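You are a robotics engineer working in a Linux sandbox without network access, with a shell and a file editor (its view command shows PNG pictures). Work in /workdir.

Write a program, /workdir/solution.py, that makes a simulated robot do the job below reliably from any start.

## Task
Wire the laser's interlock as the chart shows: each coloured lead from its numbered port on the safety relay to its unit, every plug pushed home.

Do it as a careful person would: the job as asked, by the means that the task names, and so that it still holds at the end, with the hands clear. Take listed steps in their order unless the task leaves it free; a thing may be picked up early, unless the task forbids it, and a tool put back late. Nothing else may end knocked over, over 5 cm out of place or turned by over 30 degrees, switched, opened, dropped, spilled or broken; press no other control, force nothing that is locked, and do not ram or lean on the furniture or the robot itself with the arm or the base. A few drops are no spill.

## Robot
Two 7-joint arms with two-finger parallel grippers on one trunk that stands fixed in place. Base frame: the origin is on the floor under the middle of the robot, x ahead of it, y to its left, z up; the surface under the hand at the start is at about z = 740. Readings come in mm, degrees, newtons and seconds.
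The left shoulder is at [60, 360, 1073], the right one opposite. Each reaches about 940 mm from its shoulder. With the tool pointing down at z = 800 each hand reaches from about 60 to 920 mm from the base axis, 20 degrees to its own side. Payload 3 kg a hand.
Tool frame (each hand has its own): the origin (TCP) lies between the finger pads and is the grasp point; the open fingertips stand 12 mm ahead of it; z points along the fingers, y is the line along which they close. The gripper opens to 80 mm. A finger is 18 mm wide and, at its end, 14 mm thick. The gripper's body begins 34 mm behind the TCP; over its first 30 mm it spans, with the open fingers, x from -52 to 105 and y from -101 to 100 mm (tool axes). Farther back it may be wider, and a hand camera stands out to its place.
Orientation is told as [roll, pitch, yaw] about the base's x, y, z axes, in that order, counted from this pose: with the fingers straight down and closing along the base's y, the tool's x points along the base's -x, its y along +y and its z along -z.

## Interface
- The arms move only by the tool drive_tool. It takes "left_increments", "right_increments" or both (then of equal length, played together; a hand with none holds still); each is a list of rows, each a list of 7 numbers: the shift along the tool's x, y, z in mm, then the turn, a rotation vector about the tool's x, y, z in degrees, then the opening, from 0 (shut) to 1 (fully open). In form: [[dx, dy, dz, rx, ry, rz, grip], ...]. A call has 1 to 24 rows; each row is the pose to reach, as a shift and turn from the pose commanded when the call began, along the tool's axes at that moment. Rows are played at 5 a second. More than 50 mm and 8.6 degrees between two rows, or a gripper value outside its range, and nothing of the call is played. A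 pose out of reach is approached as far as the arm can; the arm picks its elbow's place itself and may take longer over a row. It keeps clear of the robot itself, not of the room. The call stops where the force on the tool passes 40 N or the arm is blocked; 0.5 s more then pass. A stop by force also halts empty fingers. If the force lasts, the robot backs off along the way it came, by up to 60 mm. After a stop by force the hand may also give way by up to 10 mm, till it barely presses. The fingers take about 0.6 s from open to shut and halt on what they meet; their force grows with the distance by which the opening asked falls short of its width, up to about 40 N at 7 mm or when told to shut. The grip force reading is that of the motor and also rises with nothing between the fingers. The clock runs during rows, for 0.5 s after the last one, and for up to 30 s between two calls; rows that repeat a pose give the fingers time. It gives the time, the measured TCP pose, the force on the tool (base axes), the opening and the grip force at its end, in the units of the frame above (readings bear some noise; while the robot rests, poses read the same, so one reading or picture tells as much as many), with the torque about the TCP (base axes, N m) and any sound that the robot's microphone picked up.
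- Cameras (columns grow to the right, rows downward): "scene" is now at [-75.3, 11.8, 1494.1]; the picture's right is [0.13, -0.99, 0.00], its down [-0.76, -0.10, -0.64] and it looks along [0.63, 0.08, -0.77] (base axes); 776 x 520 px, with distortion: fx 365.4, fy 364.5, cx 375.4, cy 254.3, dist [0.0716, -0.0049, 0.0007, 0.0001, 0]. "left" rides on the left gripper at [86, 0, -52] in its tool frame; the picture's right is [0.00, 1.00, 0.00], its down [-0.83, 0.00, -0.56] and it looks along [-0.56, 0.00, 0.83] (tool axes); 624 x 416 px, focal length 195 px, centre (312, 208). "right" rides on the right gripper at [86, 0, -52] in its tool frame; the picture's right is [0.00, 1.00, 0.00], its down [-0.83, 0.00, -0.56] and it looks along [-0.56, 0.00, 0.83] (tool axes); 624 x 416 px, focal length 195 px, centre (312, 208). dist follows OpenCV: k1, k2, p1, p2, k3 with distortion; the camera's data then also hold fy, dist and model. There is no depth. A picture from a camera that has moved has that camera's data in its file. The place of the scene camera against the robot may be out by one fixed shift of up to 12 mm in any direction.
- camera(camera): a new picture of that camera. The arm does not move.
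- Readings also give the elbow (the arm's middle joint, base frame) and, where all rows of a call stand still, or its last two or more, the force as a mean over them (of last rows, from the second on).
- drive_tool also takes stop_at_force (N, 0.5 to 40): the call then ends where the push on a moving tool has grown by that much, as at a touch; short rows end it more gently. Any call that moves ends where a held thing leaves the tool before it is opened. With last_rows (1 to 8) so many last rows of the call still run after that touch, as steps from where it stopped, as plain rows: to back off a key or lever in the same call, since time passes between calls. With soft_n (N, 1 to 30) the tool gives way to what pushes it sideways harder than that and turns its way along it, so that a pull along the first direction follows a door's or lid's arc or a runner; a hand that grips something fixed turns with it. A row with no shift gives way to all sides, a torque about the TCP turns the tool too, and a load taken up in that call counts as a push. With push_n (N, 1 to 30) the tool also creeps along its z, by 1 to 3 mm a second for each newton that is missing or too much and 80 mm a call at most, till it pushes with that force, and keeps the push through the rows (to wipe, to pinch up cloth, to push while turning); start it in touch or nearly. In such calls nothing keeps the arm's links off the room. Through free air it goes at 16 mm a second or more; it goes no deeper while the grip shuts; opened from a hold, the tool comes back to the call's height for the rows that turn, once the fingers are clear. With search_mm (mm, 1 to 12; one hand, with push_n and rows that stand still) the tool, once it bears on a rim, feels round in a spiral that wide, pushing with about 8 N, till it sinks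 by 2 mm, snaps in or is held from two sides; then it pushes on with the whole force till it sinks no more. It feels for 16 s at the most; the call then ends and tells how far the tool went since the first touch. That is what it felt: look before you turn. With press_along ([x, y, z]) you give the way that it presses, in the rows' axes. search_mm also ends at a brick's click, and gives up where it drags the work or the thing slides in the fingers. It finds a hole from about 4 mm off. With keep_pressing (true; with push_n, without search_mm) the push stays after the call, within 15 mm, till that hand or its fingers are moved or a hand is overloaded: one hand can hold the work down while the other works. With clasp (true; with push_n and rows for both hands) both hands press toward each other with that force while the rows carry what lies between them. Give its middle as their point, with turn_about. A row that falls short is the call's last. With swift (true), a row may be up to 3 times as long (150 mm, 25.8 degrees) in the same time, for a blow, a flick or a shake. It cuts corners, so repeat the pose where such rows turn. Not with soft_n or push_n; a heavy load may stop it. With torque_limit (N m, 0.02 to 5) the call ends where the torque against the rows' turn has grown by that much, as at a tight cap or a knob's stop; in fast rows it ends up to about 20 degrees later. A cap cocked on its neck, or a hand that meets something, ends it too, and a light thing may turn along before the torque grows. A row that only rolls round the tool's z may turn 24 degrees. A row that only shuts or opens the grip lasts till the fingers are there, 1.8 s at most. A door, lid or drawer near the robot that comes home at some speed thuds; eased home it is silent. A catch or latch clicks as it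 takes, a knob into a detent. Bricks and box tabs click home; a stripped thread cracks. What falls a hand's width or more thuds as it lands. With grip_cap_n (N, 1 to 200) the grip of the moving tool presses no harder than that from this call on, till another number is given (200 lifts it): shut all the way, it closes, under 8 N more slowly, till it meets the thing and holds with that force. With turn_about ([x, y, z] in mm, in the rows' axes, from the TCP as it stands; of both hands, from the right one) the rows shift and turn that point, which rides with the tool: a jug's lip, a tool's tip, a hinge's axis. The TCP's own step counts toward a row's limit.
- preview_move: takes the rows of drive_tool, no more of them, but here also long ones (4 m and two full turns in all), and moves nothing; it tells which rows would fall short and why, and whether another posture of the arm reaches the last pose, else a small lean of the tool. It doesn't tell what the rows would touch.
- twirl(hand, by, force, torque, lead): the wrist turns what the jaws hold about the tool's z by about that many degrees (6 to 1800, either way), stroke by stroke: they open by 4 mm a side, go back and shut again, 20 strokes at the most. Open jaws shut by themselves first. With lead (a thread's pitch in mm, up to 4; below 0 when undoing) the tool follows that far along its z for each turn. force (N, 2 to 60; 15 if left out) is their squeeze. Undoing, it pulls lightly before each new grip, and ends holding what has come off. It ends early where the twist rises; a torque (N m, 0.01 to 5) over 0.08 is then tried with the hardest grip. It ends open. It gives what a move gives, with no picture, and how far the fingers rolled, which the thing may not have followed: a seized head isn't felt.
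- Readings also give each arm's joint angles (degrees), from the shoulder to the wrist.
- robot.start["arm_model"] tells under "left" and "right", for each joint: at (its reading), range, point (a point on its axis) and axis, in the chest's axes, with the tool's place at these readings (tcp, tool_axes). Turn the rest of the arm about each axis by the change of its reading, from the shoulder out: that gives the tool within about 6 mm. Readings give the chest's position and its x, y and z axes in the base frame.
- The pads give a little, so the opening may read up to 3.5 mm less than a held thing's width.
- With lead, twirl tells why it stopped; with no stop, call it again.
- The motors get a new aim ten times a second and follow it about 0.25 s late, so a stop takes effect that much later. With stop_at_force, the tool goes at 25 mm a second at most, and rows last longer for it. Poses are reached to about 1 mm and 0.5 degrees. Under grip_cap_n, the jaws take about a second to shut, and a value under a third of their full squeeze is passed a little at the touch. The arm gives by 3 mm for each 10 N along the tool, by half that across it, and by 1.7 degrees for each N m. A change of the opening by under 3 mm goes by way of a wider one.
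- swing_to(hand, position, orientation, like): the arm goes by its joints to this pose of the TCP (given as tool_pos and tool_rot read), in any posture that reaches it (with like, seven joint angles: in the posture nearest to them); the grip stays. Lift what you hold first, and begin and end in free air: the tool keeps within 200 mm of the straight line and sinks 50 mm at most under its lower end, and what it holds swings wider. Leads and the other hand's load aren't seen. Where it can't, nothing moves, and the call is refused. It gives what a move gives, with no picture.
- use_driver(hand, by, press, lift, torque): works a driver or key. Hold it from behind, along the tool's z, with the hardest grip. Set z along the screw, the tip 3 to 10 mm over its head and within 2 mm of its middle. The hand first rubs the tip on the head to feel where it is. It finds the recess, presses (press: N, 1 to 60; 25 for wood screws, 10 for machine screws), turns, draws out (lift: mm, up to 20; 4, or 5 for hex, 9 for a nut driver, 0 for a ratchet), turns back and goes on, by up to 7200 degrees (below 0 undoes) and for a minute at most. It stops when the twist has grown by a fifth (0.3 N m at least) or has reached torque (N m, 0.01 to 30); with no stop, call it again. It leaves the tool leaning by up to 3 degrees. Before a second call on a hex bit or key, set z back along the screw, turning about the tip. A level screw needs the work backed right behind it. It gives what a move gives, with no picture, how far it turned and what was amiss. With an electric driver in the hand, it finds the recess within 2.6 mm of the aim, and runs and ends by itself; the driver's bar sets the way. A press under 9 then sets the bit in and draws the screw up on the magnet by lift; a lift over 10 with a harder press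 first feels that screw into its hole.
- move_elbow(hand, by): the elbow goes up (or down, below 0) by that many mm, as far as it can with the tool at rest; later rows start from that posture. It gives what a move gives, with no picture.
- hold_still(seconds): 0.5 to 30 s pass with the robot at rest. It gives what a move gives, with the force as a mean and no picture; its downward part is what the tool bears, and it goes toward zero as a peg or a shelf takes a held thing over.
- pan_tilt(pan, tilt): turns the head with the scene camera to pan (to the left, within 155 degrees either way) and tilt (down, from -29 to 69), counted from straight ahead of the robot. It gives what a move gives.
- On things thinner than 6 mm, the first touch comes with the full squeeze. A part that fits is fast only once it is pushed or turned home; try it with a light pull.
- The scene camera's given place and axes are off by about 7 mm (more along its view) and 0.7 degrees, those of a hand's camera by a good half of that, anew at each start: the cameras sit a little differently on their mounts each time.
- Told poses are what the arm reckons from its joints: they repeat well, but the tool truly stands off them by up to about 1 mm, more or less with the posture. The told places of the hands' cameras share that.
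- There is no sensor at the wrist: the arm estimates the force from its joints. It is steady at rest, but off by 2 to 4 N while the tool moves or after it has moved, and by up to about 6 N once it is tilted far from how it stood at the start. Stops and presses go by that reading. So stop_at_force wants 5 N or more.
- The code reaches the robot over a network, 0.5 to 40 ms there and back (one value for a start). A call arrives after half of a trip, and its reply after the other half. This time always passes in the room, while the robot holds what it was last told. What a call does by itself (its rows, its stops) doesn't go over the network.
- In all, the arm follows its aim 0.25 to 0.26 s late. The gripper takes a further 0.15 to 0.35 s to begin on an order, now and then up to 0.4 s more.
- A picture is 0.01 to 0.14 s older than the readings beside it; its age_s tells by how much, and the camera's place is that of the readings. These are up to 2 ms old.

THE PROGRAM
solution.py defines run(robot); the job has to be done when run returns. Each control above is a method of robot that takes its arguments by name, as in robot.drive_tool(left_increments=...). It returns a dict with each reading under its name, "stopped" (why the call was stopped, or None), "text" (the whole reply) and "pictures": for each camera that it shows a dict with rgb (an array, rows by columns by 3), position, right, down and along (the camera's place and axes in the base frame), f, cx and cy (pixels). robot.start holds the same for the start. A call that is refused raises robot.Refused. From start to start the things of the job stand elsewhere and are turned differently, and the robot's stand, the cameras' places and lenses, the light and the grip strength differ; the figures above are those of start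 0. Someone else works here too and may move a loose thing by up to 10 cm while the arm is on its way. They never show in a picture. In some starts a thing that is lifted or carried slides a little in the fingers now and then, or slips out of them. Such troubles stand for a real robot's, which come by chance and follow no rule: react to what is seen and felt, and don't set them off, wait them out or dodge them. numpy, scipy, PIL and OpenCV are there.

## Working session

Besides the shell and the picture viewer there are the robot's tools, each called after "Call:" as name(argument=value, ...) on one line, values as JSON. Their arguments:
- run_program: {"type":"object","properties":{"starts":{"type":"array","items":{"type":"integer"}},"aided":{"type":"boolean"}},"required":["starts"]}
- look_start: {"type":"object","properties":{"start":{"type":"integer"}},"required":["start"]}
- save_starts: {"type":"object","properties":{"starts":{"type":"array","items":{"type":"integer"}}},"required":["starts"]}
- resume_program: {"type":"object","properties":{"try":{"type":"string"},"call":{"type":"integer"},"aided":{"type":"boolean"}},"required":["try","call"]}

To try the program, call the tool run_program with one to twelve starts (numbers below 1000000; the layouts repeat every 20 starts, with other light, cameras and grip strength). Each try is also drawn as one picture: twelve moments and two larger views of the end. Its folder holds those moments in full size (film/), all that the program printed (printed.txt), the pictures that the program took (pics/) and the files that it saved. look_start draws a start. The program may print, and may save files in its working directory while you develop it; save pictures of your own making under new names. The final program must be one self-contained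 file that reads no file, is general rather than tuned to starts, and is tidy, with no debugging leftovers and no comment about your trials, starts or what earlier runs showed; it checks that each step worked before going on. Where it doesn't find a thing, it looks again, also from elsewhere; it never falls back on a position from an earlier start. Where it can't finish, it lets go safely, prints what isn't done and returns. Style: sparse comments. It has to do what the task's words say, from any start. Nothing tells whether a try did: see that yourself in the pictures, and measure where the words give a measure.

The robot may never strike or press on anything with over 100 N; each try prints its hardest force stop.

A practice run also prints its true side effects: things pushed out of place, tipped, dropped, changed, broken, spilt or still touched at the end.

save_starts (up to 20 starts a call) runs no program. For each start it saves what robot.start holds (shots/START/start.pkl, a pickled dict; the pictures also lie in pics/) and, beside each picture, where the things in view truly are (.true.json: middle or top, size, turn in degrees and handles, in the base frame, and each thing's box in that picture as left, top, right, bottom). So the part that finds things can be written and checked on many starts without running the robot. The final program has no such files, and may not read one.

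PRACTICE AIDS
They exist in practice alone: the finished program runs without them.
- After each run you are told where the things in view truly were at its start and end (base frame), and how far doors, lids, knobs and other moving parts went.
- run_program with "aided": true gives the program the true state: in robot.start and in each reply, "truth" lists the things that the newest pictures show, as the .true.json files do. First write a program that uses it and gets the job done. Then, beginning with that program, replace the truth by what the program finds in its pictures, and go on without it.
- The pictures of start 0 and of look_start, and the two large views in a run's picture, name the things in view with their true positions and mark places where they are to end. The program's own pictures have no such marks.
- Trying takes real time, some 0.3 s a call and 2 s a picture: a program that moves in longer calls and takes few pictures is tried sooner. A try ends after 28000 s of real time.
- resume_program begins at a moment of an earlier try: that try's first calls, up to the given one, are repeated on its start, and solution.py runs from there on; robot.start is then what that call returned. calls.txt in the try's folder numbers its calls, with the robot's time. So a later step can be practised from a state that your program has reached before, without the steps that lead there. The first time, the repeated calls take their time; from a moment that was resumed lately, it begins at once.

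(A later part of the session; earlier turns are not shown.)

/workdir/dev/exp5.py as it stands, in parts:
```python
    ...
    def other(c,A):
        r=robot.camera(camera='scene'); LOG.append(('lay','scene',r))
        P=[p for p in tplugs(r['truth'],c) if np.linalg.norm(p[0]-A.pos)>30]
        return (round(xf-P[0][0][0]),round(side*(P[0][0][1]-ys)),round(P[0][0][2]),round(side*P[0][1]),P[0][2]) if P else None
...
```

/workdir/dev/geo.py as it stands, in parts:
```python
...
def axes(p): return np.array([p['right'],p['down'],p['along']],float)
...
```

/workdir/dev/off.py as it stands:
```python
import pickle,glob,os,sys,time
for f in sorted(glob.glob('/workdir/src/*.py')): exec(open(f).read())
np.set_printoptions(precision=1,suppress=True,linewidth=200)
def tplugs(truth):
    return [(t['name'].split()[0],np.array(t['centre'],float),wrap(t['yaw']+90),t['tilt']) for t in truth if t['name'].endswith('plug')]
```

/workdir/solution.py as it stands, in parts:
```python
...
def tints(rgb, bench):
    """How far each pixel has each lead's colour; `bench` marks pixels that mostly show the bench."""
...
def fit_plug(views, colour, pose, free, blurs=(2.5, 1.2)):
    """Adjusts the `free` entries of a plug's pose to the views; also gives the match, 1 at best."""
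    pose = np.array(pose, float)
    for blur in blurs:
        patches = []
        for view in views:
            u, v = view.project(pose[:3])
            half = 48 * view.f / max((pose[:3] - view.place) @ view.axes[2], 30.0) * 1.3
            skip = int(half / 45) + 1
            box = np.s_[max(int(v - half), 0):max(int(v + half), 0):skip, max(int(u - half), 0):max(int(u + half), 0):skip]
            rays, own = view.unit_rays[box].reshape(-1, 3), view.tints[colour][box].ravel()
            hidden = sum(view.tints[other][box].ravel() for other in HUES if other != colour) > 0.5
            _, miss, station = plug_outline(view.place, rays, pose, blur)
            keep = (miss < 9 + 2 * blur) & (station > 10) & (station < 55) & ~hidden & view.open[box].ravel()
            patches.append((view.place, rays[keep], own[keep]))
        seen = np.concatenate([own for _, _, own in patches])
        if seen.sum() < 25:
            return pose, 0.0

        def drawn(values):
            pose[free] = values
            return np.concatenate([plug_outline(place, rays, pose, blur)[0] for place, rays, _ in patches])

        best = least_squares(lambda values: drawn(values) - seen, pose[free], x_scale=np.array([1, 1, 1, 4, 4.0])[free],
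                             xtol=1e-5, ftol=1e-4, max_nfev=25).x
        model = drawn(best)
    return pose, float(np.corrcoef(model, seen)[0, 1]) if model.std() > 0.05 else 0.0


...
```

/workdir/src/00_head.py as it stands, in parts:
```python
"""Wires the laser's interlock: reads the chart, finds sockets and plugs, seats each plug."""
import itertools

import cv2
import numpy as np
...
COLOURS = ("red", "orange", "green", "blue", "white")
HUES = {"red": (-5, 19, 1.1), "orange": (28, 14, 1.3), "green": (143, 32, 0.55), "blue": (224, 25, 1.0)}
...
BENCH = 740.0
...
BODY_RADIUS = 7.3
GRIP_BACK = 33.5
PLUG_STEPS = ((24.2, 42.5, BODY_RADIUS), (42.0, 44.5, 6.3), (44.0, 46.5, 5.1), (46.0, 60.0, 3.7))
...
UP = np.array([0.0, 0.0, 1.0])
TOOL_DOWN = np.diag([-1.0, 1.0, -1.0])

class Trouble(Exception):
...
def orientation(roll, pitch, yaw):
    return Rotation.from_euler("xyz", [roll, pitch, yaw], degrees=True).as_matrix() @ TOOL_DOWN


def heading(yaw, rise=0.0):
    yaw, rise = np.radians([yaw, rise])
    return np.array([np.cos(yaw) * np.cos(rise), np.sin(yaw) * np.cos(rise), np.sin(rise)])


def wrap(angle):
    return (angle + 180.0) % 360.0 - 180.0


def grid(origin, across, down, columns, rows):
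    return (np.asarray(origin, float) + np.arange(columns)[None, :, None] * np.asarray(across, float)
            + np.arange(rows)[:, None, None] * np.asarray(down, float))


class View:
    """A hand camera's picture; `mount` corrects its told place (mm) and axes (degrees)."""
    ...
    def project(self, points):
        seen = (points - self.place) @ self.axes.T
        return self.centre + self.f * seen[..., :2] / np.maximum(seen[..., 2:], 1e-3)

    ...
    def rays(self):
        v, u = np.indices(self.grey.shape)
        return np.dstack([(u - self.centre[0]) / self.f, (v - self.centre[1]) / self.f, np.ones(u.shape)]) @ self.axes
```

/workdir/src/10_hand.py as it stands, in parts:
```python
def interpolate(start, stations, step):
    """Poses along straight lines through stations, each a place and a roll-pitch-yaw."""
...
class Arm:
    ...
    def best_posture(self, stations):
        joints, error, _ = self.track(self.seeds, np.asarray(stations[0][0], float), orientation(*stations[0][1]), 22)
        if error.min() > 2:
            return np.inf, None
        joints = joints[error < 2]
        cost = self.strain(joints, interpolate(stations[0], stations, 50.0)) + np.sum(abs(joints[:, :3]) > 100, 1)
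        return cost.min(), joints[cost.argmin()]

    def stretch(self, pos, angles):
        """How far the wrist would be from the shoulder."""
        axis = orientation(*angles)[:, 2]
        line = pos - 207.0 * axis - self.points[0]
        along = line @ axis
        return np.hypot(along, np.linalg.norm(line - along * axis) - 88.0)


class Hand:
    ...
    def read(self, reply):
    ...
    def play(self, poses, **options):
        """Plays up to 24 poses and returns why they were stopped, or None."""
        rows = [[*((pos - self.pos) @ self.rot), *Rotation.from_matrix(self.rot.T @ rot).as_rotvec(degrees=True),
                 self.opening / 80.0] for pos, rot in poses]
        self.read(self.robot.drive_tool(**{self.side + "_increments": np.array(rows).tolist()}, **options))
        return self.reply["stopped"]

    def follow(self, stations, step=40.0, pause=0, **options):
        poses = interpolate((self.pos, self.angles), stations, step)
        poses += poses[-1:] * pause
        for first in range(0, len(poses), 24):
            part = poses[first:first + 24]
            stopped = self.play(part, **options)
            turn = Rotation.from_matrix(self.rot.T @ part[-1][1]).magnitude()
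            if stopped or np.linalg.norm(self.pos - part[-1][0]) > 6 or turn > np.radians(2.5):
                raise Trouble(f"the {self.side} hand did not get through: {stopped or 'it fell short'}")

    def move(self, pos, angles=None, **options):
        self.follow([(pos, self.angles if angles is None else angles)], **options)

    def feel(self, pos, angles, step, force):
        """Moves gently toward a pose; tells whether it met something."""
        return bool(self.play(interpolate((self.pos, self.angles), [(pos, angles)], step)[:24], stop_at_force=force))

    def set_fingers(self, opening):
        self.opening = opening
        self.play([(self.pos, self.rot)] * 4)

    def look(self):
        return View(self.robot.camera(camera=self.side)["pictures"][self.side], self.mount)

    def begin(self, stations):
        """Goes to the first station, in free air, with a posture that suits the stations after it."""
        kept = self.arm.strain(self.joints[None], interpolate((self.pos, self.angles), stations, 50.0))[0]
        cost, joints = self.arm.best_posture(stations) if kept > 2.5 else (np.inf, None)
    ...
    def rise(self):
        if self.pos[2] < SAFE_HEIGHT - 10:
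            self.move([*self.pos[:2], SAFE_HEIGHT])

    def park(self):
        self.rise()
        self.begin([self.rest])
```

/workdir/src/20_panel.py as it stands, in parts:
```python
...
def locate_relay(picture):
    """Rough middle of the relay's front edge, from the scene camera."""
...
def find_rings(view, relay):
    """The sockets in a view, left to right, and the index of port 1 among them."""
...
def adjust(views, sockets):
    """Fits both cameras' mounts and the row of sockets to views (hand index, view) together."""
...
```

```bash
cd /workdir && python3 - <<'E'
s=open('/workdir/src/10_hand.py').read()
s=s.replace('''    def follow(self, stations, step=40.0, pause=0, **options):
        poses = interpolate((self.pos, self.angles), stations, step)
        poses += poses[-1:] * pause
        for first''','''    def trace(self, poses, **options):
        for first''')
s=s.replace('''    def move(self, pos, angles=None, **options):
        self.follow([(pos, self.angles if angles is None else angles)], **options)
''','''    def follow(self, stations, step=40.0):
        self.trace(interpolate((self.pos, self.angles), stations, step))

    def move(self, pos, angles=None, step=40.0):
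        self.follow([(pos, self.angles if angles is None else angles)], step)

    def glide(self, pos, rows):
        """Moves with a soft start and stop, so that a hanging lead does not swing."""
        legs = int(np.linalg.norm(pos - self.pos) / rows / 24.0) + 1
        time = np.arange(1, rows + 1) / rows
        for start, end in itertools.pairwise(np.linspace(self.pos, pos, legs + 1)):
            self.trace([(start + share * (end - start), self.rot) for share in time ** 3 * (10 - 15 * time + 6 * time ** 2)])
''')
s=s.replace('''    def look(self):
        return View(self.robot.camera(camera=self.side)["pictures"][self.side], self.mount)
''','''    def look(self):
        return View(self.robot.camera(camera=self.side)["pictures"][self.side], self.mount)

    def reaches(self, stations):
        return max(self.arm.stretch(np.asarray(pos, float), angles) for pos, angles in stations) < FULL_STRETCH
''')
open('/workdir/src/10_hand.py','w').write(s)
s=open('/workdir/src/00_head.py').read()
s=s.replace("UP = np","FULL_STRETCH = 708.0\nGRIP_PITCH = -25.0\nGRIP_HEIGHT = 9.0\nSEATED_DEPTH = 12.0\nUP = np")
s=s.replace('''        v, u = np.indices(self.grey.shape)
        return np.dstack([(u - self.centre[0]) / self.f, (v - self.centre[1]) / self.f, np.ones(u.shape)]) @ self.axes
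''','''        v, u = np.indices(self.grey.shape)
        rays = np.dstack([(u - self.centre[0]) / self.f, (v - self.centre[1]) / self.f, np.ones(u.shape)]) @ self.axes
        return (rays / np.linalg.norm(rays, axis=2, keepdims=True)).astype(np.float32)
''')
open('/workdir/src/00_head.py','w').write(s)
E
python3 --version
cat > src/30_leads.py <<'E'


def ramp(value, low, high):
    return np.clip((value - low) / (high - low), 0.0, 1.0)


def disc(radius):
    return np.hypot(*np.mgrid[-int(radius):int(radius) + 1, -int(radius):int(radius) + 1]) <= radius


def without_specks(mask, least):
    labels, _ = ndimage.label(mask, np.ones((3, 3)))
    return mask & (np.bincount(labels.ravel())[labels] >= least)


class LeadView:
    """A view sorted into the leads' colours; `open` leaves out the fingers and the boxes."""

    def __init__(self, view, hand_pos, hand_rot, panel):
        self.view, self.place, self.rays = view, view.place, view.rays()
        x, y, _ = np.moveaxis(self.place + self.rays * (BENCH - self.place[2]) / np.minimum(self.rays[..., 2:], -1e-3), 2, 0)
        at_face = self.place[1] + self.rays[..., 1] * (panel.face - self.place[0]) / np.maximum(self.rays[..., 0], 1e-3)
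        boxes = (x > panel.face - 1) & (panel.covers(y) | panel.covers(at_face) | (x > panel.face + 70))
        fingers = view.project(hand_pos + hand_rot @ [12.0, 0.0, 15.0])[1] - 3
        self.open = ~boxes & (np.indices(x.shape)[0] < fingers)
        bench = self.open & (x > panel.face - 230) & (x < panel.face) & (abs(y - self.place[1]) < 300)
        if bench.sum() < 2000:
            bench = self.open
        level = np.median(view.rgb[bench & (view.grey > 0.55 * np.percentile(view.grey[bench], 80))], 0)
        rgb = cv2.GaussianBlur(view.rgb / level, (0, 0), 0.5)
        red, green, blue = cv2.split(rgb)
        strength, hue = cv2.cartToPolar(red - (green + blue) / 2, (green - blue) * 0.866, angleInDegrees=True)
        coarse = np.where(self.open, rgb.mean(2), 1.0)[4::8, 4::8]
        light = cv2.resize(np.clip(ndimage.median_filter(coarse, 9), 0.85, 1.5), x.shape[::-1]).astype(np.float32)
        self.tints = {name: ramp(strength / light, 0.12 * full, 0.6 * full) * (abs(wrap(hue - middle)) < spread)
                      for name, (middle, spread, full) in HUES.items()}
        pale = rgb.min(2) / light * (strength < 0.35 * light)
        peak = ndimage.maximum_filter(cv2.GaussianBlur(pale, (0, 0), 1.5), 21)
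        self.tints["white"] = ramp(pale, 1.12, np.maximum(0.4 + 0.62 * peak, 1.4))
        self.shade = rgb.mean(2)

    def sample(self, image, points):
        return self.view.sample((image * self.open).astype(np.float32), points)


def plug_outline(place, rays, pose):
    """How far rays pass outside a plug's coloured part, and how far behind its tip; pose is x, y, z, yaw, rise."""
    axis = -heading(pose[3], pose[4])
    offset = place - pose[:3] + GRIP_BACK * axis
    ray_along, start = rays @ axis, offset @ axis
    flat, aside = rays - ray_along[:, None] * axis, offset - start * axis
    sine = np.linalg.norm(flat, axis=1) + 1e-9
    reach = -(flat @ aside) / sine ** 2
    miss = np.linalg.norm(aside + reach[:, None] * flat, axis=1)
    station, slope = start + reach * ray_along, ray_along / sine
    outside = np.full(len(rays), 99.0)
    for first, last, radius in PLUG_STEPS:
        beyond = abs(station - np.clip(station, first, last))
        edge = np.maximum(miss - radius, (beyond - abs(slope) * np.sqrt(np.maximum(radius ** 2 - miss ** 2, 0))) * sine)
        outside = np.minimum(outside, np.where(beyond > 0, edge, miss - radius))
    entry = station - slope * np.sqrt(np.maximum(BODY_RADIUS ** 2 - miss ** 2, 0))
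    return np.maximum(outside, (PLUG_STEPS[0][0] - entry) * sine), station


def fit_plug(views, colour, pose, free, blurs=(2.5, 1.2)):
    """Adjusts the `free` entries of a plug's pose to the views; also gives the match, 1 at best."""
    pose = np.array(pose, float)
    for blur in blurs:
        patches = []
        for lead in views:
            u, v = lead.view.project(pose[:3])
            half = 55 * lead.view.f / max((pose[:3] - lead.place) @ lead.view.axes[2], 30.0)
            skip = int(half / 70) + 1
            box = np.s_[max(int(v - half), 0):max(int(v + half), 0):skip, max(int(u - half), 0):max(int(u + half), 0):skip]
            rays, own = lead.rays[box].reshape(-1, 3), lead.tints[colour][box].ravel()
            hidden = sum(lead.tints[other][box].ravel() for other in HUES if other != colour) > 0.5
            outside, station = plug_outline(lead.place, rays, pose)
            keep = (outside < 2 + 2 * blur) & (station < 56) & ~hidden & lead.open[box].ravel()
            patches.append((lead.place, rays[keep], own[keep]))
        seen = np.concatenate([own for _, _, own in patches])
        if seen.sum() < 25:
            return pose, 0.0

        def drawn(values):
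            pose[free] = values
            return np.concatenate([0.5 - 0.5 * np.tanh(plug_outline(place, rays, pose)[0] / blur) for place, rays, _ in patches])

        start, scale = pose[free], np.array([1, 1, 1, 4, 4.0])[free]
        change = least_squares(lambda change: np.r_[drawn(start + (change - 1) * scale) - seen, (change - 1) * 0.05],
                               np.ones(len(free)), diff_step=1e-2, xtol=1e-3, ftol=1e-4, max_nfev=25).x
        model = drawn(start + (change - 1) * scale)
    return pose, float(np.corrcoef(model, seen)[0, 1]) if min(model.std(), seen.std()) > 0.05 else 0.0


def find_plugs(lead, colour, cells):
    """Plugs of a colour that lie on the bench, as (pose, match)."""
    cells = cells + 5 * UP
    tint = lead.sample(lead.tints[colour], cells)
    thick = cv2.filter2D(tint, -1, disc(6.2 / CELL) / disc(6.2 / CELL).sum())
    thick = cv2.GaussianBlur(thick, (0, 0), 1.0)
    peaks = np.argwhere((thick == ndimage.maximum_filter(thick, int(20 / CELL))) & (thick > 0.62))
    yaws = np.arange(-180, 180, 10)
    ways = np.array([heading(yaw) for yaw in yaws])[:, None]
    found = []
    for i, j in sorted(peaks, key=lambda p: -thick[tuple(p)])[:6]:
        behind, ahead = (lead.sample(lead.tints[colour], cells[i, j] + ways * np.array(steps)[:, None]).mean(1)
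                         for steps in ([-12, -16, -20, -24, -28, -32], [13, 16, 19]))
        score = ndimage.gaussian_filter1d(behind - 0.7 * ahead, 0.8, mode="wrap")
        best = [k for k in np.argsort(-score) if score[k] >= max(score[k - 1], score[(k + 1) % 36], 0.5 * score.max())][:2]
        fits = [fit_plug([lead], colour, [*cells[i, j, :2], BENCH + BODY_RADIUS, yaws[k], 0], [0, 1, 3]) for k in best]
        found += sorted(fits, key=lambda fit: -fit[1])[:1]
    return [(np.r_[pose[:3], wrap(pose[3]), 0], match) for pose, match in found if match > 0.78]


def metal_points(pose):
    """Points on the outline of a plug's pin and collar, seen from above."""
    ahead, left = heading(pose[3]), heading(pose[3] + 90)
    return np.array([pose[:3] + (GRIP_BACK - back) * ahead + side * (4 if back < 12 else BODY_RADIUS) * left
                     for back in range(0, 25, 3) for side in (-1, 0, 1)])


def clutter(views, colour, pose, others):
    """Places (x, y) round a plug where a finger would meet something else."""
    cells = grid([pose[0] + 45, pose[1] + 45, 0], [0, -1, 0], [-1, 0, 0], 91, 91)
    heights = BENCH + np.array([3.0, 8.0, 14.0, 22.0] if len(views) > 1 else [3.0])
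    taken = np.ones((len(heights), 91, 91), bool)
    for lead in views:
        anything = sum(lead.tints.values())
        for k, height in enumerate(heights):
            rays = (cells + height * UP - lead.place).reshape(-1, 3)
            outside, _ = plug_outline(lead.place, rays / np.linalg.norm(rays, axis=1, keepdims=True), pose)
            taken[k] &= (lead.sample(anything, cells + height * UP) > 0.5) & (outside.reshape(91, 91) > 2.5)
    points = cells[without_specks(taken.any(0), 14)]
    offsets = points - pose[:3]
    own = (abs(offsets @ heading(pose[3] + 90)) < 11) & (offsets @ heading(pose[3]) > 5)
    return np.vstack([points[~own]] + [metal_points(other) for other in others])[:, :2]


class Layout:
    """The bench from above: where each lead and its loose plugs lie."""

    def __init__(self, views, panel):
        self.views, self.panel = views, panel
        self.cells = grid([panel.face + 70, panel.middle + 800, BENCH + 3], [0, -CELL, 0], [-CELL, 0, 0], 1060, 270)
        seen = np.array([lead.sample(lead.open, self.cells) > 0.99 for lead in views])
        apart = np.array([np.linalg.norm(self.cells - lead.place, axis=2) for lead in views])
        self.nearest = np.where(seen, apart, 9999).argmin(0)

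        def mosaic(images):
            return np.choose(self.nearest, [lead.sample(image, self.cells) for lead, image in zip(views, images)])

        masks = {colour: mosaic([lead.tints[colour] for lead in views]) > 0.45 for colour in COLOURS}
        lit = ndimage.binary_opening(ndimage.binary_closing(mosaic([lead.shade for lead in views]) > 0.55, disc(4)), disc(8))
        self.bench = without_specks(ndimage.binary_fill_holes(lit), 5000)
        self.edge_room = ndimage.distance_transform_edt(self.bench | (self.cells[..., 0] > panel.face - 60)) * CELL
        self.plugs = {}
        for colour in COLOURS:
            found = [(pose, match - 0.1 * (self.at(self.nearest, pose) != k))
                     for k, lead in enumerate(views) for pose, match in find_plugs(lead, colour, self.cells)]
            self.plugs[colour] = []
            for pose, _ in sorted(found, key=lambda fit: -fit[1]):
                if self.at(self.edge_room, pose) > 0 and all(np.linalg.norm(pose[:2] - other[:2]) > 13 for other in self.plugs[colour]):
                    self.plugs[colour].append(pose)
            del self.plugs[colour][2:]
        metal = np.zeros(self.bench.shape, bool)
        for pose in sum(self.plugs.values(), []):
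            metal[self.index(metal_points(pose))] = True
        self.metal = ndimage.binary_dilation(metal, disc(2))
        masks["white"] &= ~ndimage.binary_dilation(self.metal, disc(2))
        inside = ndimage.binary_dilation(self.bench, disc(6)) & (self.edge_room > 3)
        self.cables = {colour: without_specks(mask & inside, 30) for colour, mask in masks.items()}

    def index(self, points):
        steps = np.rint((self.cells[0, 0, :2] - np.asarray(points)[..., :2]) / CELL).astype(int)
        return tuple(np.moveaxis(np.clip(steps, 0, np.array(self.cells.shape[:2]) - 1), -1, 0))

    def at(self, image, points):
        return image[self.index(points)]

    def others(self, pose):
        return [other for other in sum(self.plugs.values(), []) if 12 < np.linalg.norm(other[:2] - pose[:2]) < 90]

    def room(self, colour):
        """For each cell, the distance to the nearest lead of another colour."""
        taken = np.any([mask for other, mask in self.cables.items() if other != colour], 0)
        return ndimage.distance_transform_edt(~taken) * CELL if taken.any() else np.full(taken.shape, 999.0)

    def lies_under(self, colour, other):
        own = self.cables[colour]
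        joined = own | (ndimage.binary_dilation(self.cables[other], disc(1)) & ndimage.binary_dilation(own, disc(4)))
        return len(np.unique(ndimage.label(joined, np.ones((3, 3)))[0][own])) < ndimage.label(own, np.ones((3, 3)))[1]
E
sed -i 's/^UP = np/CELL = 1.5\nUP = np/' src/00_head.py
cat >> src/20_panel.py <<'E'


class Panel:
    """The row of boxes; `sockets` maps port numbers and unit names to places."""

    def __init__(self, sockets):
        self.sockets = sockets
        places = np.array(list(sockets.values()))
        self.face = places[:, 0].mean()
        self.right, self.left = places[:, 1].min() - 36, places[:, 1].max() + 36
        self.middle = (self.left + self.right) / 2

    def covers(self, y):
        return (y > self.right) & (y < self.left)

    def gap(self, pos, yaw):
        """How far a hand that grips at bench height stays from the boxes."""
        outline = pos + HAND_OUTLINE @ [heading(yaw), heading(yaw + 90)]
        beside = np.maximum(self.right - outline[:, 1], outline[:, 1] - self.left)
        return np.maximum(self.face - outline[:, 0], beside).min()
E
python3 - <<'E'
s=open('/workdir/src/00_head.py').read()
s=s.replace("TOOL_DOWN =","""HAND_OUTLINE = np.array([(ahead, side * left) for side in (1, -1) for ahead, left in
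                         ((33, 0), (33, 30), (15, 66), (-3, 103), (-36, 103), (-70, 103), (-120, 20))])
TOOL_DOWN =""",1)
open('/workdir/src/00_head.py','w').write(s)
E
cat >> dev/off.py <<'E'
NAMES=['STOP','KEY',1,2,3,4,5,'DOOR','BEACON','SHUTTER']; OFFS=[265,170,74,37,0,-37,-74,-170,-265,-360]
def mkpanel(xf,y3): return Panel({n:np.array([xf,y3+o,780.]) for n,o in zip(NAMES,OFFS)})
BGR={'red':(0,0,255),'orange':(0,150,255),'green':(0,200,0),'blue':(255,80,0),'white':(255,255,255)}
def draw(lay,truth=()):
    im=np.zeros(lay.bench.shape+(3,),np.uint8); im[lay.bench]=70; im[lay.metal]=130
    for c in COLOURS: im[lay.cables[c]]=BGR[c]
    for c in COLOURS:
        for p in lay.plugs[c]:
            a,b=(np.array(lay.index(q))[::-1] for q in (p[:3]-15*heading(p[3]),p[:3]+33*heading(p[3])))
            cv2.line(im,tuple(map(int,a)),tuple(map(int,b)),(255,0,255),1)
    return im
E
cat > dev/t_lay.py <<'E'
exec(open('dev/off.py').read())
ims=[]
for s in (1,4,5,7,10,16):
    L=pickle.load(open(f'runs/005_start{s}/log.pkl','rb')); p=pickle.load(open(f'runs/005_start{s}/cal.pkl','rb'))
    pan=mkpanel(p[12],p[19]); V=[];t0=time.time()
    for k,n in ((0,7),(0,8),(1,15),(1,16)):
        r=L[n][2]; v=View(r['pictures'][L[n][1]],p[6*k:6*k+6]); R=orientation(0,12,0)
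        V.append(LeadView(v,v.told_place-R@[86,0,-52],R,pan))
    lay=Layout(V,pan); print(s,round(time.time()-t0,1),{c:len(P) for c,P in lay.plugs.items()},[(a,'under',b) for a in COLOURS for b in COLOURS if a!=b and lay.lies_under(a,b)])
    ims.append(draw(lay))
cv2.imwrite('tmp/a.png',np.vstack([np.hstack([im[:,130:-30] for im in ims[i:i+2]]) for i in range(0,6,2)]))
E
python3 dev/t_lay.py
```

```text
Python 3.13.15
1 2.3 {'red': 2, 'orange': 2, 'green': 2, 'blue': 2, 'white': 2} [('green', 'under', 'blue'), ('blue', 'under', 'red'), ('blue', 'under', 'green')]
4 2.1 {'red': 2, 'orange': 2, 'green': 2, 'blue': 2, 'white': 1} [('blue', 'under', 'green')]
5 2.9 {'red': 2, 'orange': 2, 'green': 2, 'blue': 2, 'white': 2} [('green', 'under', 'blue'), ('blue', 'under', 'red')]
7 2.0 {'red': 2, 'orange': 2, 'green': 2, 'blue': 2, 'white': 2} [('red', 'under', 'orange'), ('white', 'under', 'green')]
10 2.3 {'red': 0, 'orange': 2, 'green': 2, 'blue': 1, 'white': 0} [('blue', 'under', 'green')]
16 2.6 {'red': 2, 'orange': 2, 'green': 2, 'blue': 0, 'white': 0} [('blue', 'under', 'red')]
```

View /workdir/tmp/a.png

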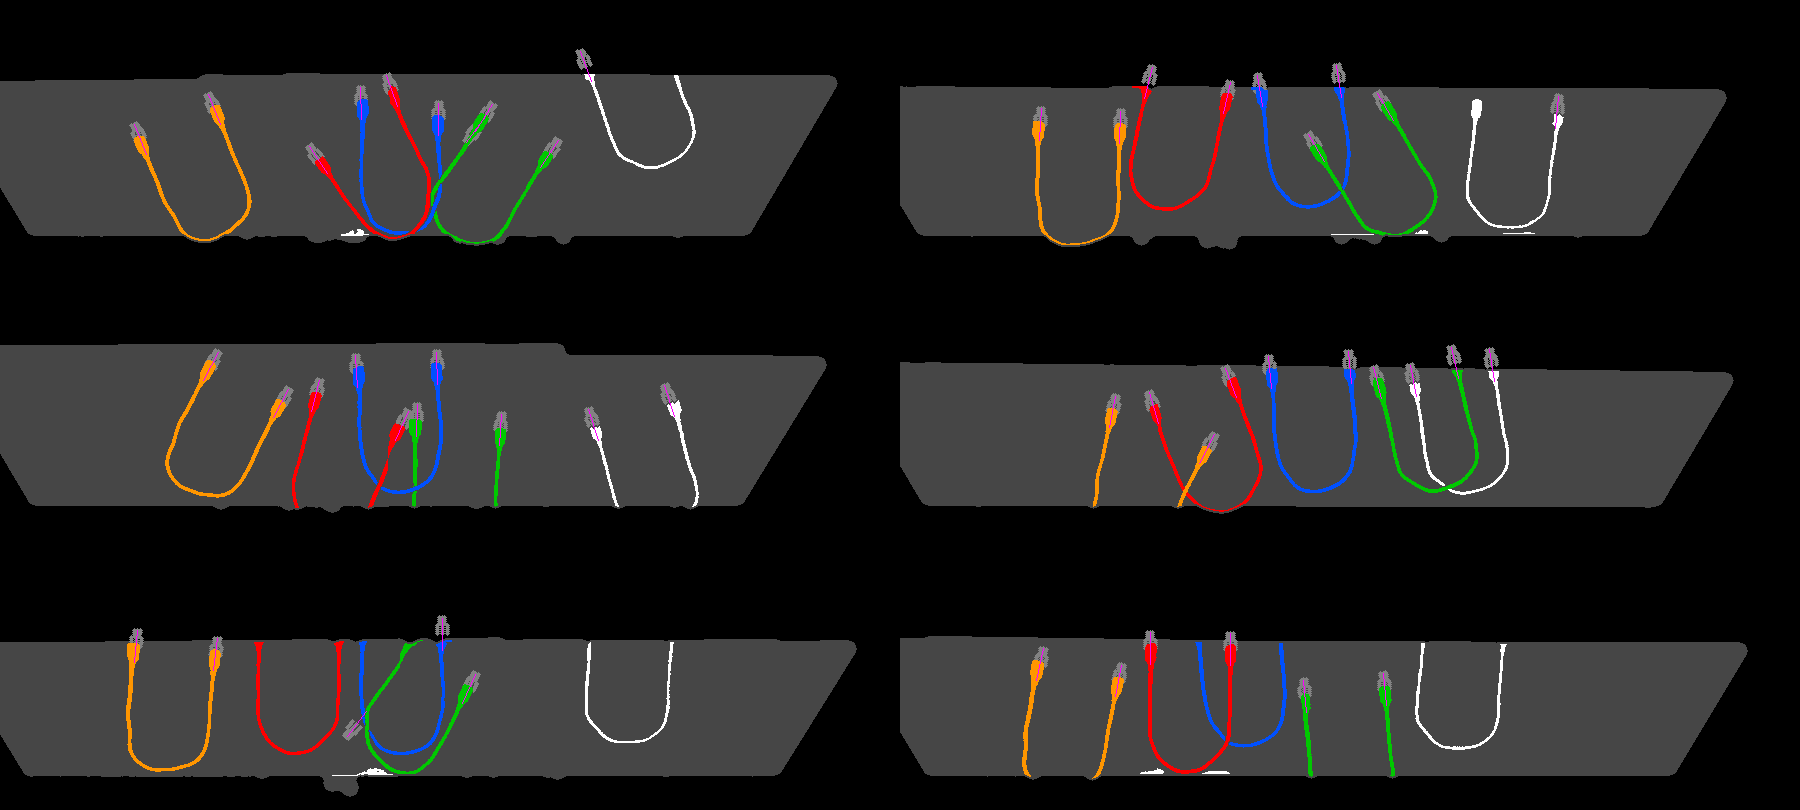

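```bash
cd /workdir && python3 - <<'E'
s=open('/workdir/src/30_leads.py').read()
s=s.replace('''        patches = []
        for lead in views:''','''        patches, covered, whole = [], 0, 1
        for lead in views:''')
s=s.replace('''            keep = (outside < 2 + 2 * blur) & (station < 56) & ~hidden & lead.open[box].ravel()
''','''            near = (outside < 2 + 2 * blur) & (station < 56) & lead.open[box].ravel()
            keep = near & ~hidden
            covered, whole = covered + np.sum(near & hidden & (outside < 0)), whole + np.sum(near & (outside < 0))
''')
s=s.replace('''    return pose, float(np.corrcoef(model, seen)[0, 1]) if min(model.std(), seen.std()) > 0.05 else 0.0
''','''    if min(model.std(), seen.std()) < 0.05:
        return pose, 0.0
    return pose, float(np.corrcoef(model, seen)[0, 1]) - 0.4 * covered / whole
''')
s=s.replace('''masks["white"] &= ~ndimage.binary_dilation(self.metal, disc(2))''','''masks["white"] &= ~ndimage.binary_dilation(self.metal, disc(2)) & (self.edge_room > 16)''')
open('/workdir/src/30_leads.py','w').write(s)
s=open('/workdir/src/00_head.py').read()
s=s.replace("import itertools\n","import itertools\nfrom collections import Counter, namedtuple\n")
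s=s.replace("UP = np","LEVEL = (0.0, GRIP_PITCH, 0.0)\nUP = np",1)
open('/workdir/src/00_head.py','w').write(s)
E
cat > src/40_plan.py <<'E'


Grip = namedtuple("Grip", "cost pos angles opening back")
Move = namedtuple("Move", "colour hand pose grip route socket")


def grips(panel, pose, obstacles):
    """Ways to take a plug between the fingers, best first."""
    found = []
    for turn, back, opening in itertools.product((0, 10, -10, 20, -20, 30, -30), (1.5, 5.0, 9.0), (26.0, 21.0)):
        yaw, wide = wrap(pose[3] + turn), opening + 0.45 * abs(turn)
        pos = pose[:3] - back * heading(pose[3], pose[4]) + GRIP_HEIGHT * UP
        ahead, aside = np.array([heading(yaw)[:2], heading(yaw + 90)[:2]]) @ (obstacles - pos[:2]).T
        room = np.max([abs(ahead - 1.5) - 9.5, 6 - abs(aside), abs(aside) - wide / 2 - 14], 0).min(initial=9.0)
        gap = panel.gap(pos, yaw)
        if gap > 3 and abs(yaw) < 160:
            cost = abs(turn) / 12 + (back - 1.5) / 5 + 0.7 * (opening < 26) + max(10 - gap, 0) / 5
            cost += max(6 - room, 0) / 2 + (9 - room) * (room < 0.5)
            found.append(Grip(cost, pos, (0.0, GRIP_PITCH, yaw), wide, back))
    return sorted(found, key=lambda grip: grip.cost)


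def parks_needed(blockers):
    """The fewest leads to lay aside so that none gets wired over a loose one."""
    return min(len({other for k, colour in enumerate(order) for other in blockers[colour] if other in order[k + 1:]})
               for order in itertools.permutations(blockers))


def look_stations(panel, pose):
    x = min(pose[0] + 45, panel.face - 65)
    return [(np.array([x, pose[1] + side, BENCH + 125]), (0, 0, 0)) for side in (45, -45)]


def stations_of(panel, move):
    ready = (np.array([panel.face - 215, move.pose[1], BENCH + 250]), (0, 0, 0))
    above = (move.grip.pos + 60 * UP, move.grip.angles)
    last = move.route[-1][0]
    return ([ready, *look_stations(panel, move.pose), above, (move.grip.pos, move.grip.angles)]
            + [(pos, angles) for pos, angles, _ in move.route]
            + [(last + ([27, 0, 0] if move.socket else [0, 0, -28]), move.route[-1][1]), (last + 100 * UP, move.route[-1][1])])


class Planner:
    """Chooses the next plug to move, the hand for it and its way."""

    def __init__(self, job, layout):
        self.job, self.layout, self.panel = job, layout, job.panel
        self.open = {colour: [end for end in ends if end not in job.seated] for colour, ends in job.ends.items()}
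        self.loose = [colour for colour, ends in self.open.items() if len(ends) == 2]
        self.rooms = {colour: layout.room(colour) for colour in COLOURS if self.open[colour]}
        self.spans = {colour: (self.panel.sockets[right][1] - 12, self.panel.sockets[left][1] + 12)
                      for colour, (left, right) in job.ends.items()}
        near = {colour: layout.cells[layout.cables[colour] & (layout.cells[..., 0] > self.panel.face - 165)][:, 1]
                for colour in self.loose}
        self.across = {colour: {other for other in self.loose if other != colour and np.sum(
            (near[other] > self.spans[colour][0]) & (near[other] < self.spans[colour][1])) > 25} for colour in self.loose}
        self.over = {colour: {other for other in self.loose if other != colour and layout.lies_under(colour, other)}
                     for colour in self.loose}
        self.known = {}

    def parks_after(self, colour, covered=None):
        """Parks left once a lead is wired, or laid across the spans of the `covered` leads."""
        if (colour, covered) not in self.known:
            blockers = {other: (self.across[other] | self.over[other]) - {colour} for other in self.loose if other != colour}
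            if covered is not None:
                blockers[colour] = self.across[colour]
                for other in covered:
                    blockers[other] = blockers[other] | {colour}
            self.known[colour, covered] = parks_needed(blockers)
        return self.known[colour, covered]

    def point(self, depth, y, height):
        return np.array([self.panel.face - depth, y, BENCH + height])

    def lift(self, grip, y):
        back = np.array([min(grip.pos[0], self.panel.face - 100), y, BENCH + 88])
        return [(grip.pos + 25 * UP, grip.angles, 0), (back, LEVEL, 0)]

    def hoist(self, grip, lift_y, land_y, y):
        """Lifts the whole lead clear, and lays its far plug on the bench on the way down."""
        return self.lift(grip, grip.pos[1]) + [
            (self.point(95, lift_y, 355), LEVEL, 0), (self.point(95, lift_y, 440), LEVEL, 14),
            (self.point(85, land_y, 440), LEVEL, int(np.clip(8 + abs(land_y - lift_y) / 22, 10, 24))),
            (self.point(85, land_y, 390), LEVEL, 6), (self.point(140, land_y, 310), LEVEL, 0), (self.point(105, y, 90), LEVEL, 0)]

    def approach(self, end):
        socket = self.panel.sockets[end]
        return [(socket + [-64, 0, 45], LEVEL, 0), (socket + [-45, 0, GRIP_HEIGHT], LEVEL, 0)]

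    def shared_reach(self, pos, yaw, end):
        stations = [(pos, (0, GRIP_PITCH, yaw)), (self.panel.sockets[end] + [-15, 0, GRIP_HEIGHT], LEVEL)]
        return any(hand.reaches(stations) for hand in self.job.hands)

    def landing_cost(self, colour, land_y, side):
        line = self.point(170, land_y + 45 * side, 0) + np.arange(-35, 36, 7)[:, None] * heading(40 * side)
        room = np.minimum(self.layout.at(self.rooms[colour], line), self.layout.at(self.layout.edge_room, line))
        return max(45 - room.min(), 0) / 12

    def grip_of(self, colour, pose):
        lead = self.layout.views[self.layout.at(self.layout.nearest, pose)]
        return grips(self.panel, pose, clutter([lead], colour, pose, self.layout.others(pose)))

    def first_moves(self, colour, pose, grip):
        rest = [other for other in self.layout.plugs[colour] if other is not pose]
        cable = self.layout.cells[self.layout.cables[colour]]
        far = rest[0][:3] if rest else cable.mean(0) if len(cable) else pose[:3]
        side = 1 if (far - pose[:3]) @ heading(pose[3] + 90) > 0 else -1
        second, first = self.job.ends[colour][::side]
        y, base = self.panel.sockets[first][1], UNDER * len(self.over[colour])
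        wired = base + COVER * len(self.across[colour]) + PARK * self.parks_after(colour)
        if rest and 70 < side * (far[1] - y) < 220 and abs(pose[1] - y) < 130 and abs(rest[0][3]) < 50 \
                and 70 < self.panel.face - far[0] < 200 and self.shared_reach(far + GRIP_HEIGHT * UP, rest[0][3], second) \
                and any(option.cost < 1 for option in self.grip_of(colour, rest[0])):
            yield wired, self.lift(grip, (pose[1] + y) / 2) + self.approach(first), first
        for offset in (100, 80, 120, 60, 140):
            land_y = y + side * offset
            stuck = not self.shared_reach(self.point(170, land_y + 45 * side, 16), 40 * side, second)
            cost = wired + 1 + abs(offset - 100) / 50 + self.landing_cost(colour, land_y, side) + PARK * stuck
            yield cost, self.hoist(grip, far[1], land_y, y) + self.approach(first), first
        for spot in self.panel.middle + np.arange(-760, 761, 20):
            low, high = sorted((spot - 15 * side, spot + 185 * side))
            area = grid(self.point(70, high, 0), [0, -10, 0], [-10, 0, 0], 21, 15)
            room = min(self.layout.at(self.rooms[colour], area).min(), self.layout.at(self.layout.edge_room, area).min() + 10)
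            if room > 12:
                covered = tuple(other for other in self.loose
                                if other != colour and self.spans[other][0] < high and self.spans[other][1] > low)
                stuck = not self.shared_reach(self.point(105, spot, 16), 0, first)
                cost = base + PARK * (1 + self.parks_after(colour, covered) + stuck + self.job.parks[colour] / 2)
                cost += 1 + max(60 - room, 0) / 20 + abs(spot - pose[1]) / 600
                yield cost, self.hoist(grip, far[1], spot + 100 * side, spot) + [(self.point(105, spot, 45), LEVEL, 0)], None

    def clear_spots(self, colour, anchor, end):
        """Places, best first, to lay down a plug whose lead is tied near `anchor`."""
        spots = []
        for depth, y in itertools.product(range(105, 200, 15), anchor + np.arange(-220, 221, 20)):
            area = grid(self.point(depth - 35, y + 10, 0), [0, -10, 0], [-10, 0, 0], 3, 7)
            room = min(self.layout.at(self.rooms[colour], area).min(), self.layout.at(self.layout.edge_room, area).min() - 20)
            if 110 < np.hypot(depth - 25, y - anchor) < 250 and room > 0:
                stuck = not self.shared_reach(self.point(depth, y, 16), 0, end)
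                spots.append((max(30 - room, 0) / 6 + abs(y - self.panel.sockets[end][1]) / 200 + 2 * PARK * stuck, depth, y))
        return [(cost, self.point(depth, y, 45)) for cost, depth, y in sorted(spots)]

    def second_moves(self, colour, pose, grip):
        end = self.open[colour][0]
        yield -FINISH, self.lift(grip, 0.7 * pose[1] + 0.3 * self.panel.sockets[end][1]) + self.approach(end), end
        anchor = next(self.panel.sockets[other][1] for other in self.job.ends[colour] if other != end)
        for cost, spot in self.clear_spots(colour, anchor, end)[:40]:
            yield PARK * (2 + self.job.parks[colour]) - FINISH + cost, self.lift(grip, spot[1]) + [(spot, LEVEL, 0)], None

    def best(self):
        options = []
        for colour, ends in self.open.items():
            for pose in self.layout.plugs[colour][:len(ends)]:
                failed = sum(colour == other and np.linalg.norm(place - pose[:2]) < 15 for other, place in self.job.failures)
                by_yaw = {grip.angles[2]: grip for grip in self.grip_of(colour, pose)[::-1]}
                for grip in sorted(by_yaw.values(), key=lambda grip: grip.cost)[:3]:
                    for cost, route, end in (self.first_moves if len(ends) == 2 else self.second_moves)(colour, pose, grip):
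                        options += [(cost + grip.cost + 5 * failed, Move(colour, hand, pose, grip, route, end))
                                    for hand in self.job.hands]
        best, tried = (np.inf, None), 0
        for cost, move in sorted(options, key=lambda option: option[0]):
            if cost + 0.6 > best[0] or tried > (25 if best[1] else 120):
                break
            stations = stations_of(self.panel, move)
            if move.hand.reaches(stations):
                tried += 1
                total = cost + move.hand.arm.best_posture(stations)[0] / 2
                best = (total, move) if total < best[0] else best
        return best[1]
E
sed -i 's/^UP = np/PARK, UNDER, COVER, FINISH = 5.0, 6.0, 16.0, 30.0\nUP = np/' src/00_head.py
cat > src/50_job.py <<'E'


class Job:
    def __init__(self, robot):
        self.robot = robot
        self.hands = [Hand(robot, "left"), Hand(robot, "right")]
        self.panel, self.ends = None, {}
        self.seated, self.failures, self.parks = set(), [], Counter()

    def nearest_hand(self, pos, angles):
        return min(self.hands, key=lambda hand: hand.arm.stretch(np.asarray(pos, float), angles))

    def within_reach(self, hand, stations):
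        """The stations, shifted toward the hand's own side as far as it takes."""
        for shift in np.arange(0, 500, 20) * np.sign(hand.rest[0][1]):
            moved = [(np.asarray(pos, float) + [0, shift, 0], angles) for pos, angles in stations]
            if max(hand.arm.stretch(pos, angles) for pos, angles in moved) < FULL_STRETCH - 20:
                return moved
        return stations

    def find_panel(self):
        for hand in self.hands:
            hand.park()
        relay = locate_relay(self.robot.camera(camera="scene")["pictures"]["scene"])
        station = ([relay[0] - 90, relay[1] - 50, BENCH + 260], LEVEL)
        hand = self.nearest_hand(*station)
        hand.begin([([relay[0] - 230, relay[1] - 50, BENCH + 280], LEVEL), station])
        hand.move(*station)
        view = hand.look()
        views = [(self.hands.index(hand), view)]
        sockets, first = find_rings(view, relay)
        face, y = sockets[first + 2, :2]
        hand.move([face - 35, y - 40, BENCH + 290], (0, -45, 0))
        hand.look()
        for k in (views[0][0], 1 - views[0][0]):
            hand = self.hands[k]
            stations = self.within_reach(hand, [([face + dx, y + (110, -170)[k] + dy, BENCH + height], angles)
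                                                for dx, dy, height, angles in CALIBRATION])
            hand.begin(stations)
            for station in stations[1:]:
                hand.move(*station)
                views.append((k, hand.look()))
            hand.move(*stations[0])
            hand.park()
        mounts, sockets, _ = adjust(views, sockets)
        for hand, mount in zip(self.hands, mounts):
            hand.mount = mount
        self.panel = Panel(dict(zip(["STOP", "KEY", 1, 2, 3, 4, 5, "DOOR", "BEACON", "SHUTTER"], sockets)))
        chart = {"green": (1, "DOOR"), "red": (2, "STOP"), "orange": (3, "BEACON"), "white": (4, "KEY"), "blue": (5, "SHUTTER")}
        self.ends = {colour: sorted(ends, key=lambda end: -self.panel.sockets[end][1]) for colour, ends in chart.items()}

    def look(self, hand):
        return LeadView(hand.look(), hand.pos, hand.rot, self.panel)

    def survey(self):
        views = {}
        for hand in sorted(self.hands, key=lambda hand: abs(hand.pos[1] - self.panel.middle)):
            y = self.panel.middle + 290 * np.sign(hand.rest[0][1])
            stations = self.within_reach(hand, [([self.panel.face - 170, y, BENCH + 240], (0, 5, 0)),
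                                                ([self.panel.face - 105, y, BENCH + 205], (0, 12, 0))])
            hand.opening = 80.0
            hand.rise()
            hand.begin(stations)
            hand.move(*stations[1])
            views[hand.side] = self.look(hand)
        return Layout(list(views.values()), self.panel)

    def clear_for(self, hand):
        for other in self.hands:
            if other is not hand and np.linalg.norm(other.pos - other.rest[0]) > 20:
                other.park()

    def take(self, move, layout):
        """Grips a plug and returns how far behind its tip the fingers hold it."""
        hand, colour, stations = move.hand, move.colour, stations_of(self.panel, move)
        self.clear_for(hand)
        hand.begin(stations)
        views = []
        for station in stations[1:3]:
            hand.move(*station)
            views.append(self.look(hand))
        pose, match = fit_plug(views, colour, move.pose, [0, 1, 2, 3, 4], (6.0, 2.5, 1.2))
        if match < 0.72 or np.linalg.norm(pose[:2] - move.pose[:2]) > 30:
            raise Trouble(f"the {colour} plug is not where it was")
        options = grips(self.panel, settled(pose), clutter(views, colour, pose, layout.others(move.pose)))
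        if not options or options[0].cost > move.grip.cost + 6:
            raise Trouble(f"no room for the fingers at the {colour} plug")
        grip = min(options, key=lambda option: option.cost + abs(wrap(option.angles[2] - move.grip.angles[2])) / 15)
        hand.opening = grip.opening
        hand.move(grip.pos + 55 * UP, grip.angles)
        close = self.look(hand)
        checked, match = fit_plug([close], colour, pose, [0, 1, 3])
        if match < 0.65 or np.linalg.norm(checked[:2] - pose[:2]) > 4:
            raise Trouble(f"the {colour} plug has moved")
        pose = settled(fit_plug(views + [close], colour, pose, [0, 1, 2, 3, 4], (1.2,))[0])
        goal = pose[:3] - grip.back * heading(pose[3], pose[4]) + GRIP_HEIGHT * UP
        hand.move(goal + 19 * UP, grip.angles, step=20.0)
        hand.feel(goal, grip.angles, 3.5, 8)
        if hand.pos[2] > goal[2] + 2.5:
            raise Trouble(f"a finger met something beside the {colour} plug")
        hand.set_fingers(0.0)
        if not hand.holds_plug():
            raise Trouble(f"missed the {colour} plug")
        return GRIP_BACK + grip.back

    def carry(self, hand, route):
        for rows, legs in itertools.groupby(route, key=lambda leg: leg[2]):
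            if rows:
                for pos, _, _ in legs:
                    hand.glide(pos, rows)
            else:
                hand.follow([leg[:2] for leg in legs], step=27.0)
            if not hand.holds_plug():
                raise Trouble("the plug slipped out of the fingers")

    def held_height(self, hand, colour, back):
        """Height of the held plug's axis against the TCP, from its upper outline between the pads."""
        lead = self.look(hand)
        pose = np.r_[hand.pos + [back - GRIP_BACK, 0, -GRIP_HEIGHT], 0, 0]
        for _ in range(2):
            crossing = lead.place + lead.rays * (pose[0] - lead.place[0]) / np.maximum(lead.rays[..., :1], 1e-3) - pose[:3]
            lead.open = (abs(crossing[..., 1]) < 6) & (crossing[..., 2] > 1.5)
            pose, match = fit_plug([lead], colour, pose, [1, 2], (2.0, 0.7))
        return pose[2] - hand.pos[2], match

    def seat(self, hand, colour, end, back):
        socket = self.panel.sockets[end]
        height, match = self.held_height(hand, colour, back)
        if match < 0.8 or abs(height + GRIP_HEIGHT) > 7:
            raise Trouble(f"the {colour} plug sits badly in the fingers")
        mouth = socket - [back, 0, (height - GRIP_HEIGHT) / 2 if abs(height + GRIP_HEIGHT) < 1.5 else height]
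        hand.move(mouth - [7, 0, 0], LEVEL)
        hand.feel(mouth + [SEATED_DEPTH + 5, 0, 0], LEVEL, 2.0, 8)
        if hand.pos[0] - mouth[0] < 3:
            hand.press(12, search_mm=4)
        if hand.pos[0] - mouth[0] < 3:
            raise Trouble(f"the {colour} plug did not find its socket")
        self.push_home(hand, end, mouth)

    def push_home(self, hand, end, mouth):
        for _ in range(2):
            hand.press(22)
            if hand.holds_plug() and (hand.pos[0] - mouth[0] > SEATED_DEPTH - 1.5 or "snap" in hand.reply["text"]):
                self.seated.add(end)
                hand.set_fingers(24.0)
                hand.follow([(hand.pos + [-4, 0, 25], LEVEL), (hand.pos + [-25, 0, 110], LEVEL)], step=25.0)
                return
        raise Trouble(f"the plug at {end} did not go home")

    def put_down(self, hand):
        hand.feel([*hand.pos[:2], BENCH + BODY_RADIUS + GRIP_HEIGHT + 0.7], hand.angles, 4.0, 8)
        hand.set_fingers(26.0)
        hand.move(hand.pos + 70 * UP, step=25.0)

    def recover(self, hand, planner, move):
        """Lays down what the hand still holds, and takes it up out of the way."""
        try:
            if hand.holds_plug():
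                if hand.pos[0] > self.panel.face - 50:
                    hand.move(hand.pos - [22, 0, 0], step=5.0)
                tied = [self.panel.sockets[end][1] for end in self.ends[move.colour] if end in self.seated]
                spots = planner.clear_spots(move.colour, (tied + [hand.pos[1]])[0], move.socket or planner.open[move.colour][0])
                spots = [spot for _, spot in spots if hand.reaches([(spot, LEVEL)])] + [planner.point(120, hand.pos[1], 45)]
                hand.follow([(hand.pos + [-15, 0, 35], hand.angles), (spots[0] + 45 * UP, LEVEL), (spots[0], LEVEL)], step=25.0)
                self.put_down(hand)
        except Trouble as trouble:
            print(trouble)
        hand.set_fingers(max(hand.opening, 24.0))
        hand.rise()

    def perform(self, move, planner):
        hand = move.hand
        try:
            back = self.take(move, planner.layout)
            self.carry(hand, [(hand.pos + 25 * UP, hand.angles, 0)] + move.route[1:])
            if move.socket:
                self.seat(hand, move.colour, move.socket, back)
            else:
                self.parks[move.colour] += 1
                self.put_down(hand)
        except Trouble as trouble:
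            print(trouble)
            self.failures.append((move.colour, move.pose[:2]))
            self.recover(hand, planner, move)

    def inspect(self, colours):
        """Looks down on these leads' sockets; returns how far each plug in them stands proud."""
        todo = sorted(((end, colour) for colour in colours for end in self.ends[colour]),
                      key=lambda item: -self.panel.sockets[item[0]][1])
        proud = {}
        while todo:
            group = [item for item in todo if self.panel.sockets[todo[0][0]][1] - self.panel.sockets[item[0]][1] < 200]
            todo = todo[len(group):]
            y = (self.panel.sockets[group[0][0]][1] + self.panel.sockets[group[-1][0]][1]) / 2
            station = ([self.panel.face - 20, y, BENCH + 165], (0, 0, 0))
            hand = self.nearest_hand(*station)
            self.clear_for(hand)
            hand.opening = 80.0
            hand.rise()
            stations = self.within_reach(hand, [([self.panel.face - 170, y, BENCH + 240], (0, 0, 0)), station])
            hand.begin(stations)
            hand.move(*stations[1])
            lead = self.look(hand)
            hand.move(*stations[0])
            for end, colour in group:
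                home = self.panel.sockets[end] + [SEATED_DEPTH - GRIP_BACK, 0, 0]
                pose, match = fit_plug([lead], colour, [*home - [2, 0, 0], 0, 0], [0, 1], (3.0, 1.2))
                if match > 0.75 and abs(pose[1] - home[1]) < 3.5 and -4 < home[0] - pose[0] < SEATED_DEPTH:
                    proud[end] = home[0] - pose[0]
        return proud

    def wire(self):
        self.find_panel()
        for _ in range(22):
            if len(self.seated) == 2 * len(self.ends):
                break
            planner = Planner(self, self.survey())
            move = planner.best()
            if move is None:
                break
            self.perform(move, planner)
        print(self.inspect(COLOURS))


def run(robot):
    job = Job(robot)
    try:
        job.wire()
    except Trouble as trouble:
        print(trouble)
    for hand in job.hands:
        hand.park()
E
python3 - <<'E'
s=open('/workdir/src/10_hand.py').read()
s=s.replace('''    def look(self):''','''    def holds_plug(self):
        return self.opening == 0 and 11.5 < self.gap < 16

    def press(self, force, **options):
        self.play([(self.pos, self.rot)] * 7, push_n=force, press_along=self.rot[0].tolist(), **options)

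    def look(self):''')
open('/workdir/src/10_hand.py','w').write(s)
s=open('/workdir/src/00_head.py').read()
s=s.replace("TOOL_DOWN =","""CALIBRATION = ((-200, 0, 260, (0, 0, 0)), (-110, 0, 180, (0, 0, 0)), (-80, -70, 120, (0, -25, 35)),
               (-70, 0, 130, (0, -45, 0)), (-80, 70, 120, (0, -25, -35)))
TOOL_DOWN =""",1)
open('/workdir/src/00_head.py','w').write(s)
s=open('/workdir/src/30_leads.py').read()
s=s.replace('''def find_plugs(''','''def settled(pose):
    """A plug found about flat on the bench is taken to lie exactly so."""
    flat = pose[2] < BENCH + BODY_RADIUS + 2.0 and abs(pose[4]) < 9
    return np.array([*pose[:2], BENCH + BODY_RADIUS if flat else max(pose[2], BENCH + BODY_RADIUS), pose[3], 0 if flat else pose[4]])


def find_plugs(''')
open('/workdir/src/30_leads.py','w').write(s)
E
python3 - <<'E'
import json
for s in range(20):
    T=json.load(open(f'/workdir/shots/{s}/pics/000_scene.true.json'))
import glob,os
print(os.listdir('/workdir/runs/010_start2/pics')[:12]); print(open('/workdir/runs/010_start2/pics/011_scene.json').read()[:600])
import pickle
L=pickle.load(open('/workdir/runs/010_start2/log.pkl','rb')); r=L[0][2]; print(r.keys(), r['taken'], r['text'][:300], r['pictures']['scene'].keys())
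E
```

```text
['015_scene.json', '019_scene.json', '023_scene.png', '000_scene.png', '013_scene.png', '017_scene.json', '000_left.json', '011_scene.png', '000_left.png', '011_scene.json', '021_scene.png', '000_scene.json']
{"position": [-77.8, 8.8, 1490.5], "right": [0.1015, -0.9948, 0.0], "down": [-0.7913, -0.0808, -0.6061], "along": [0.603, 0.0615, -0.7954], "f": 361.0, "cx": 375.4, "cy": 254.3, "fy": 360.1, "dist": [0.0716, -0.0049, 0.0007, 0.0001, 0], "model": "radial", "age_s": 0.089}
dict_keys(['stopped', 'text', 'taken', 'truth', 'pictures'])  taken dict_keys(['position', 'right', 'down', 'along', 'f', 'cx', 'cy', 'fy', 'dist', 'model', 'age_s', 'rgb'])
```

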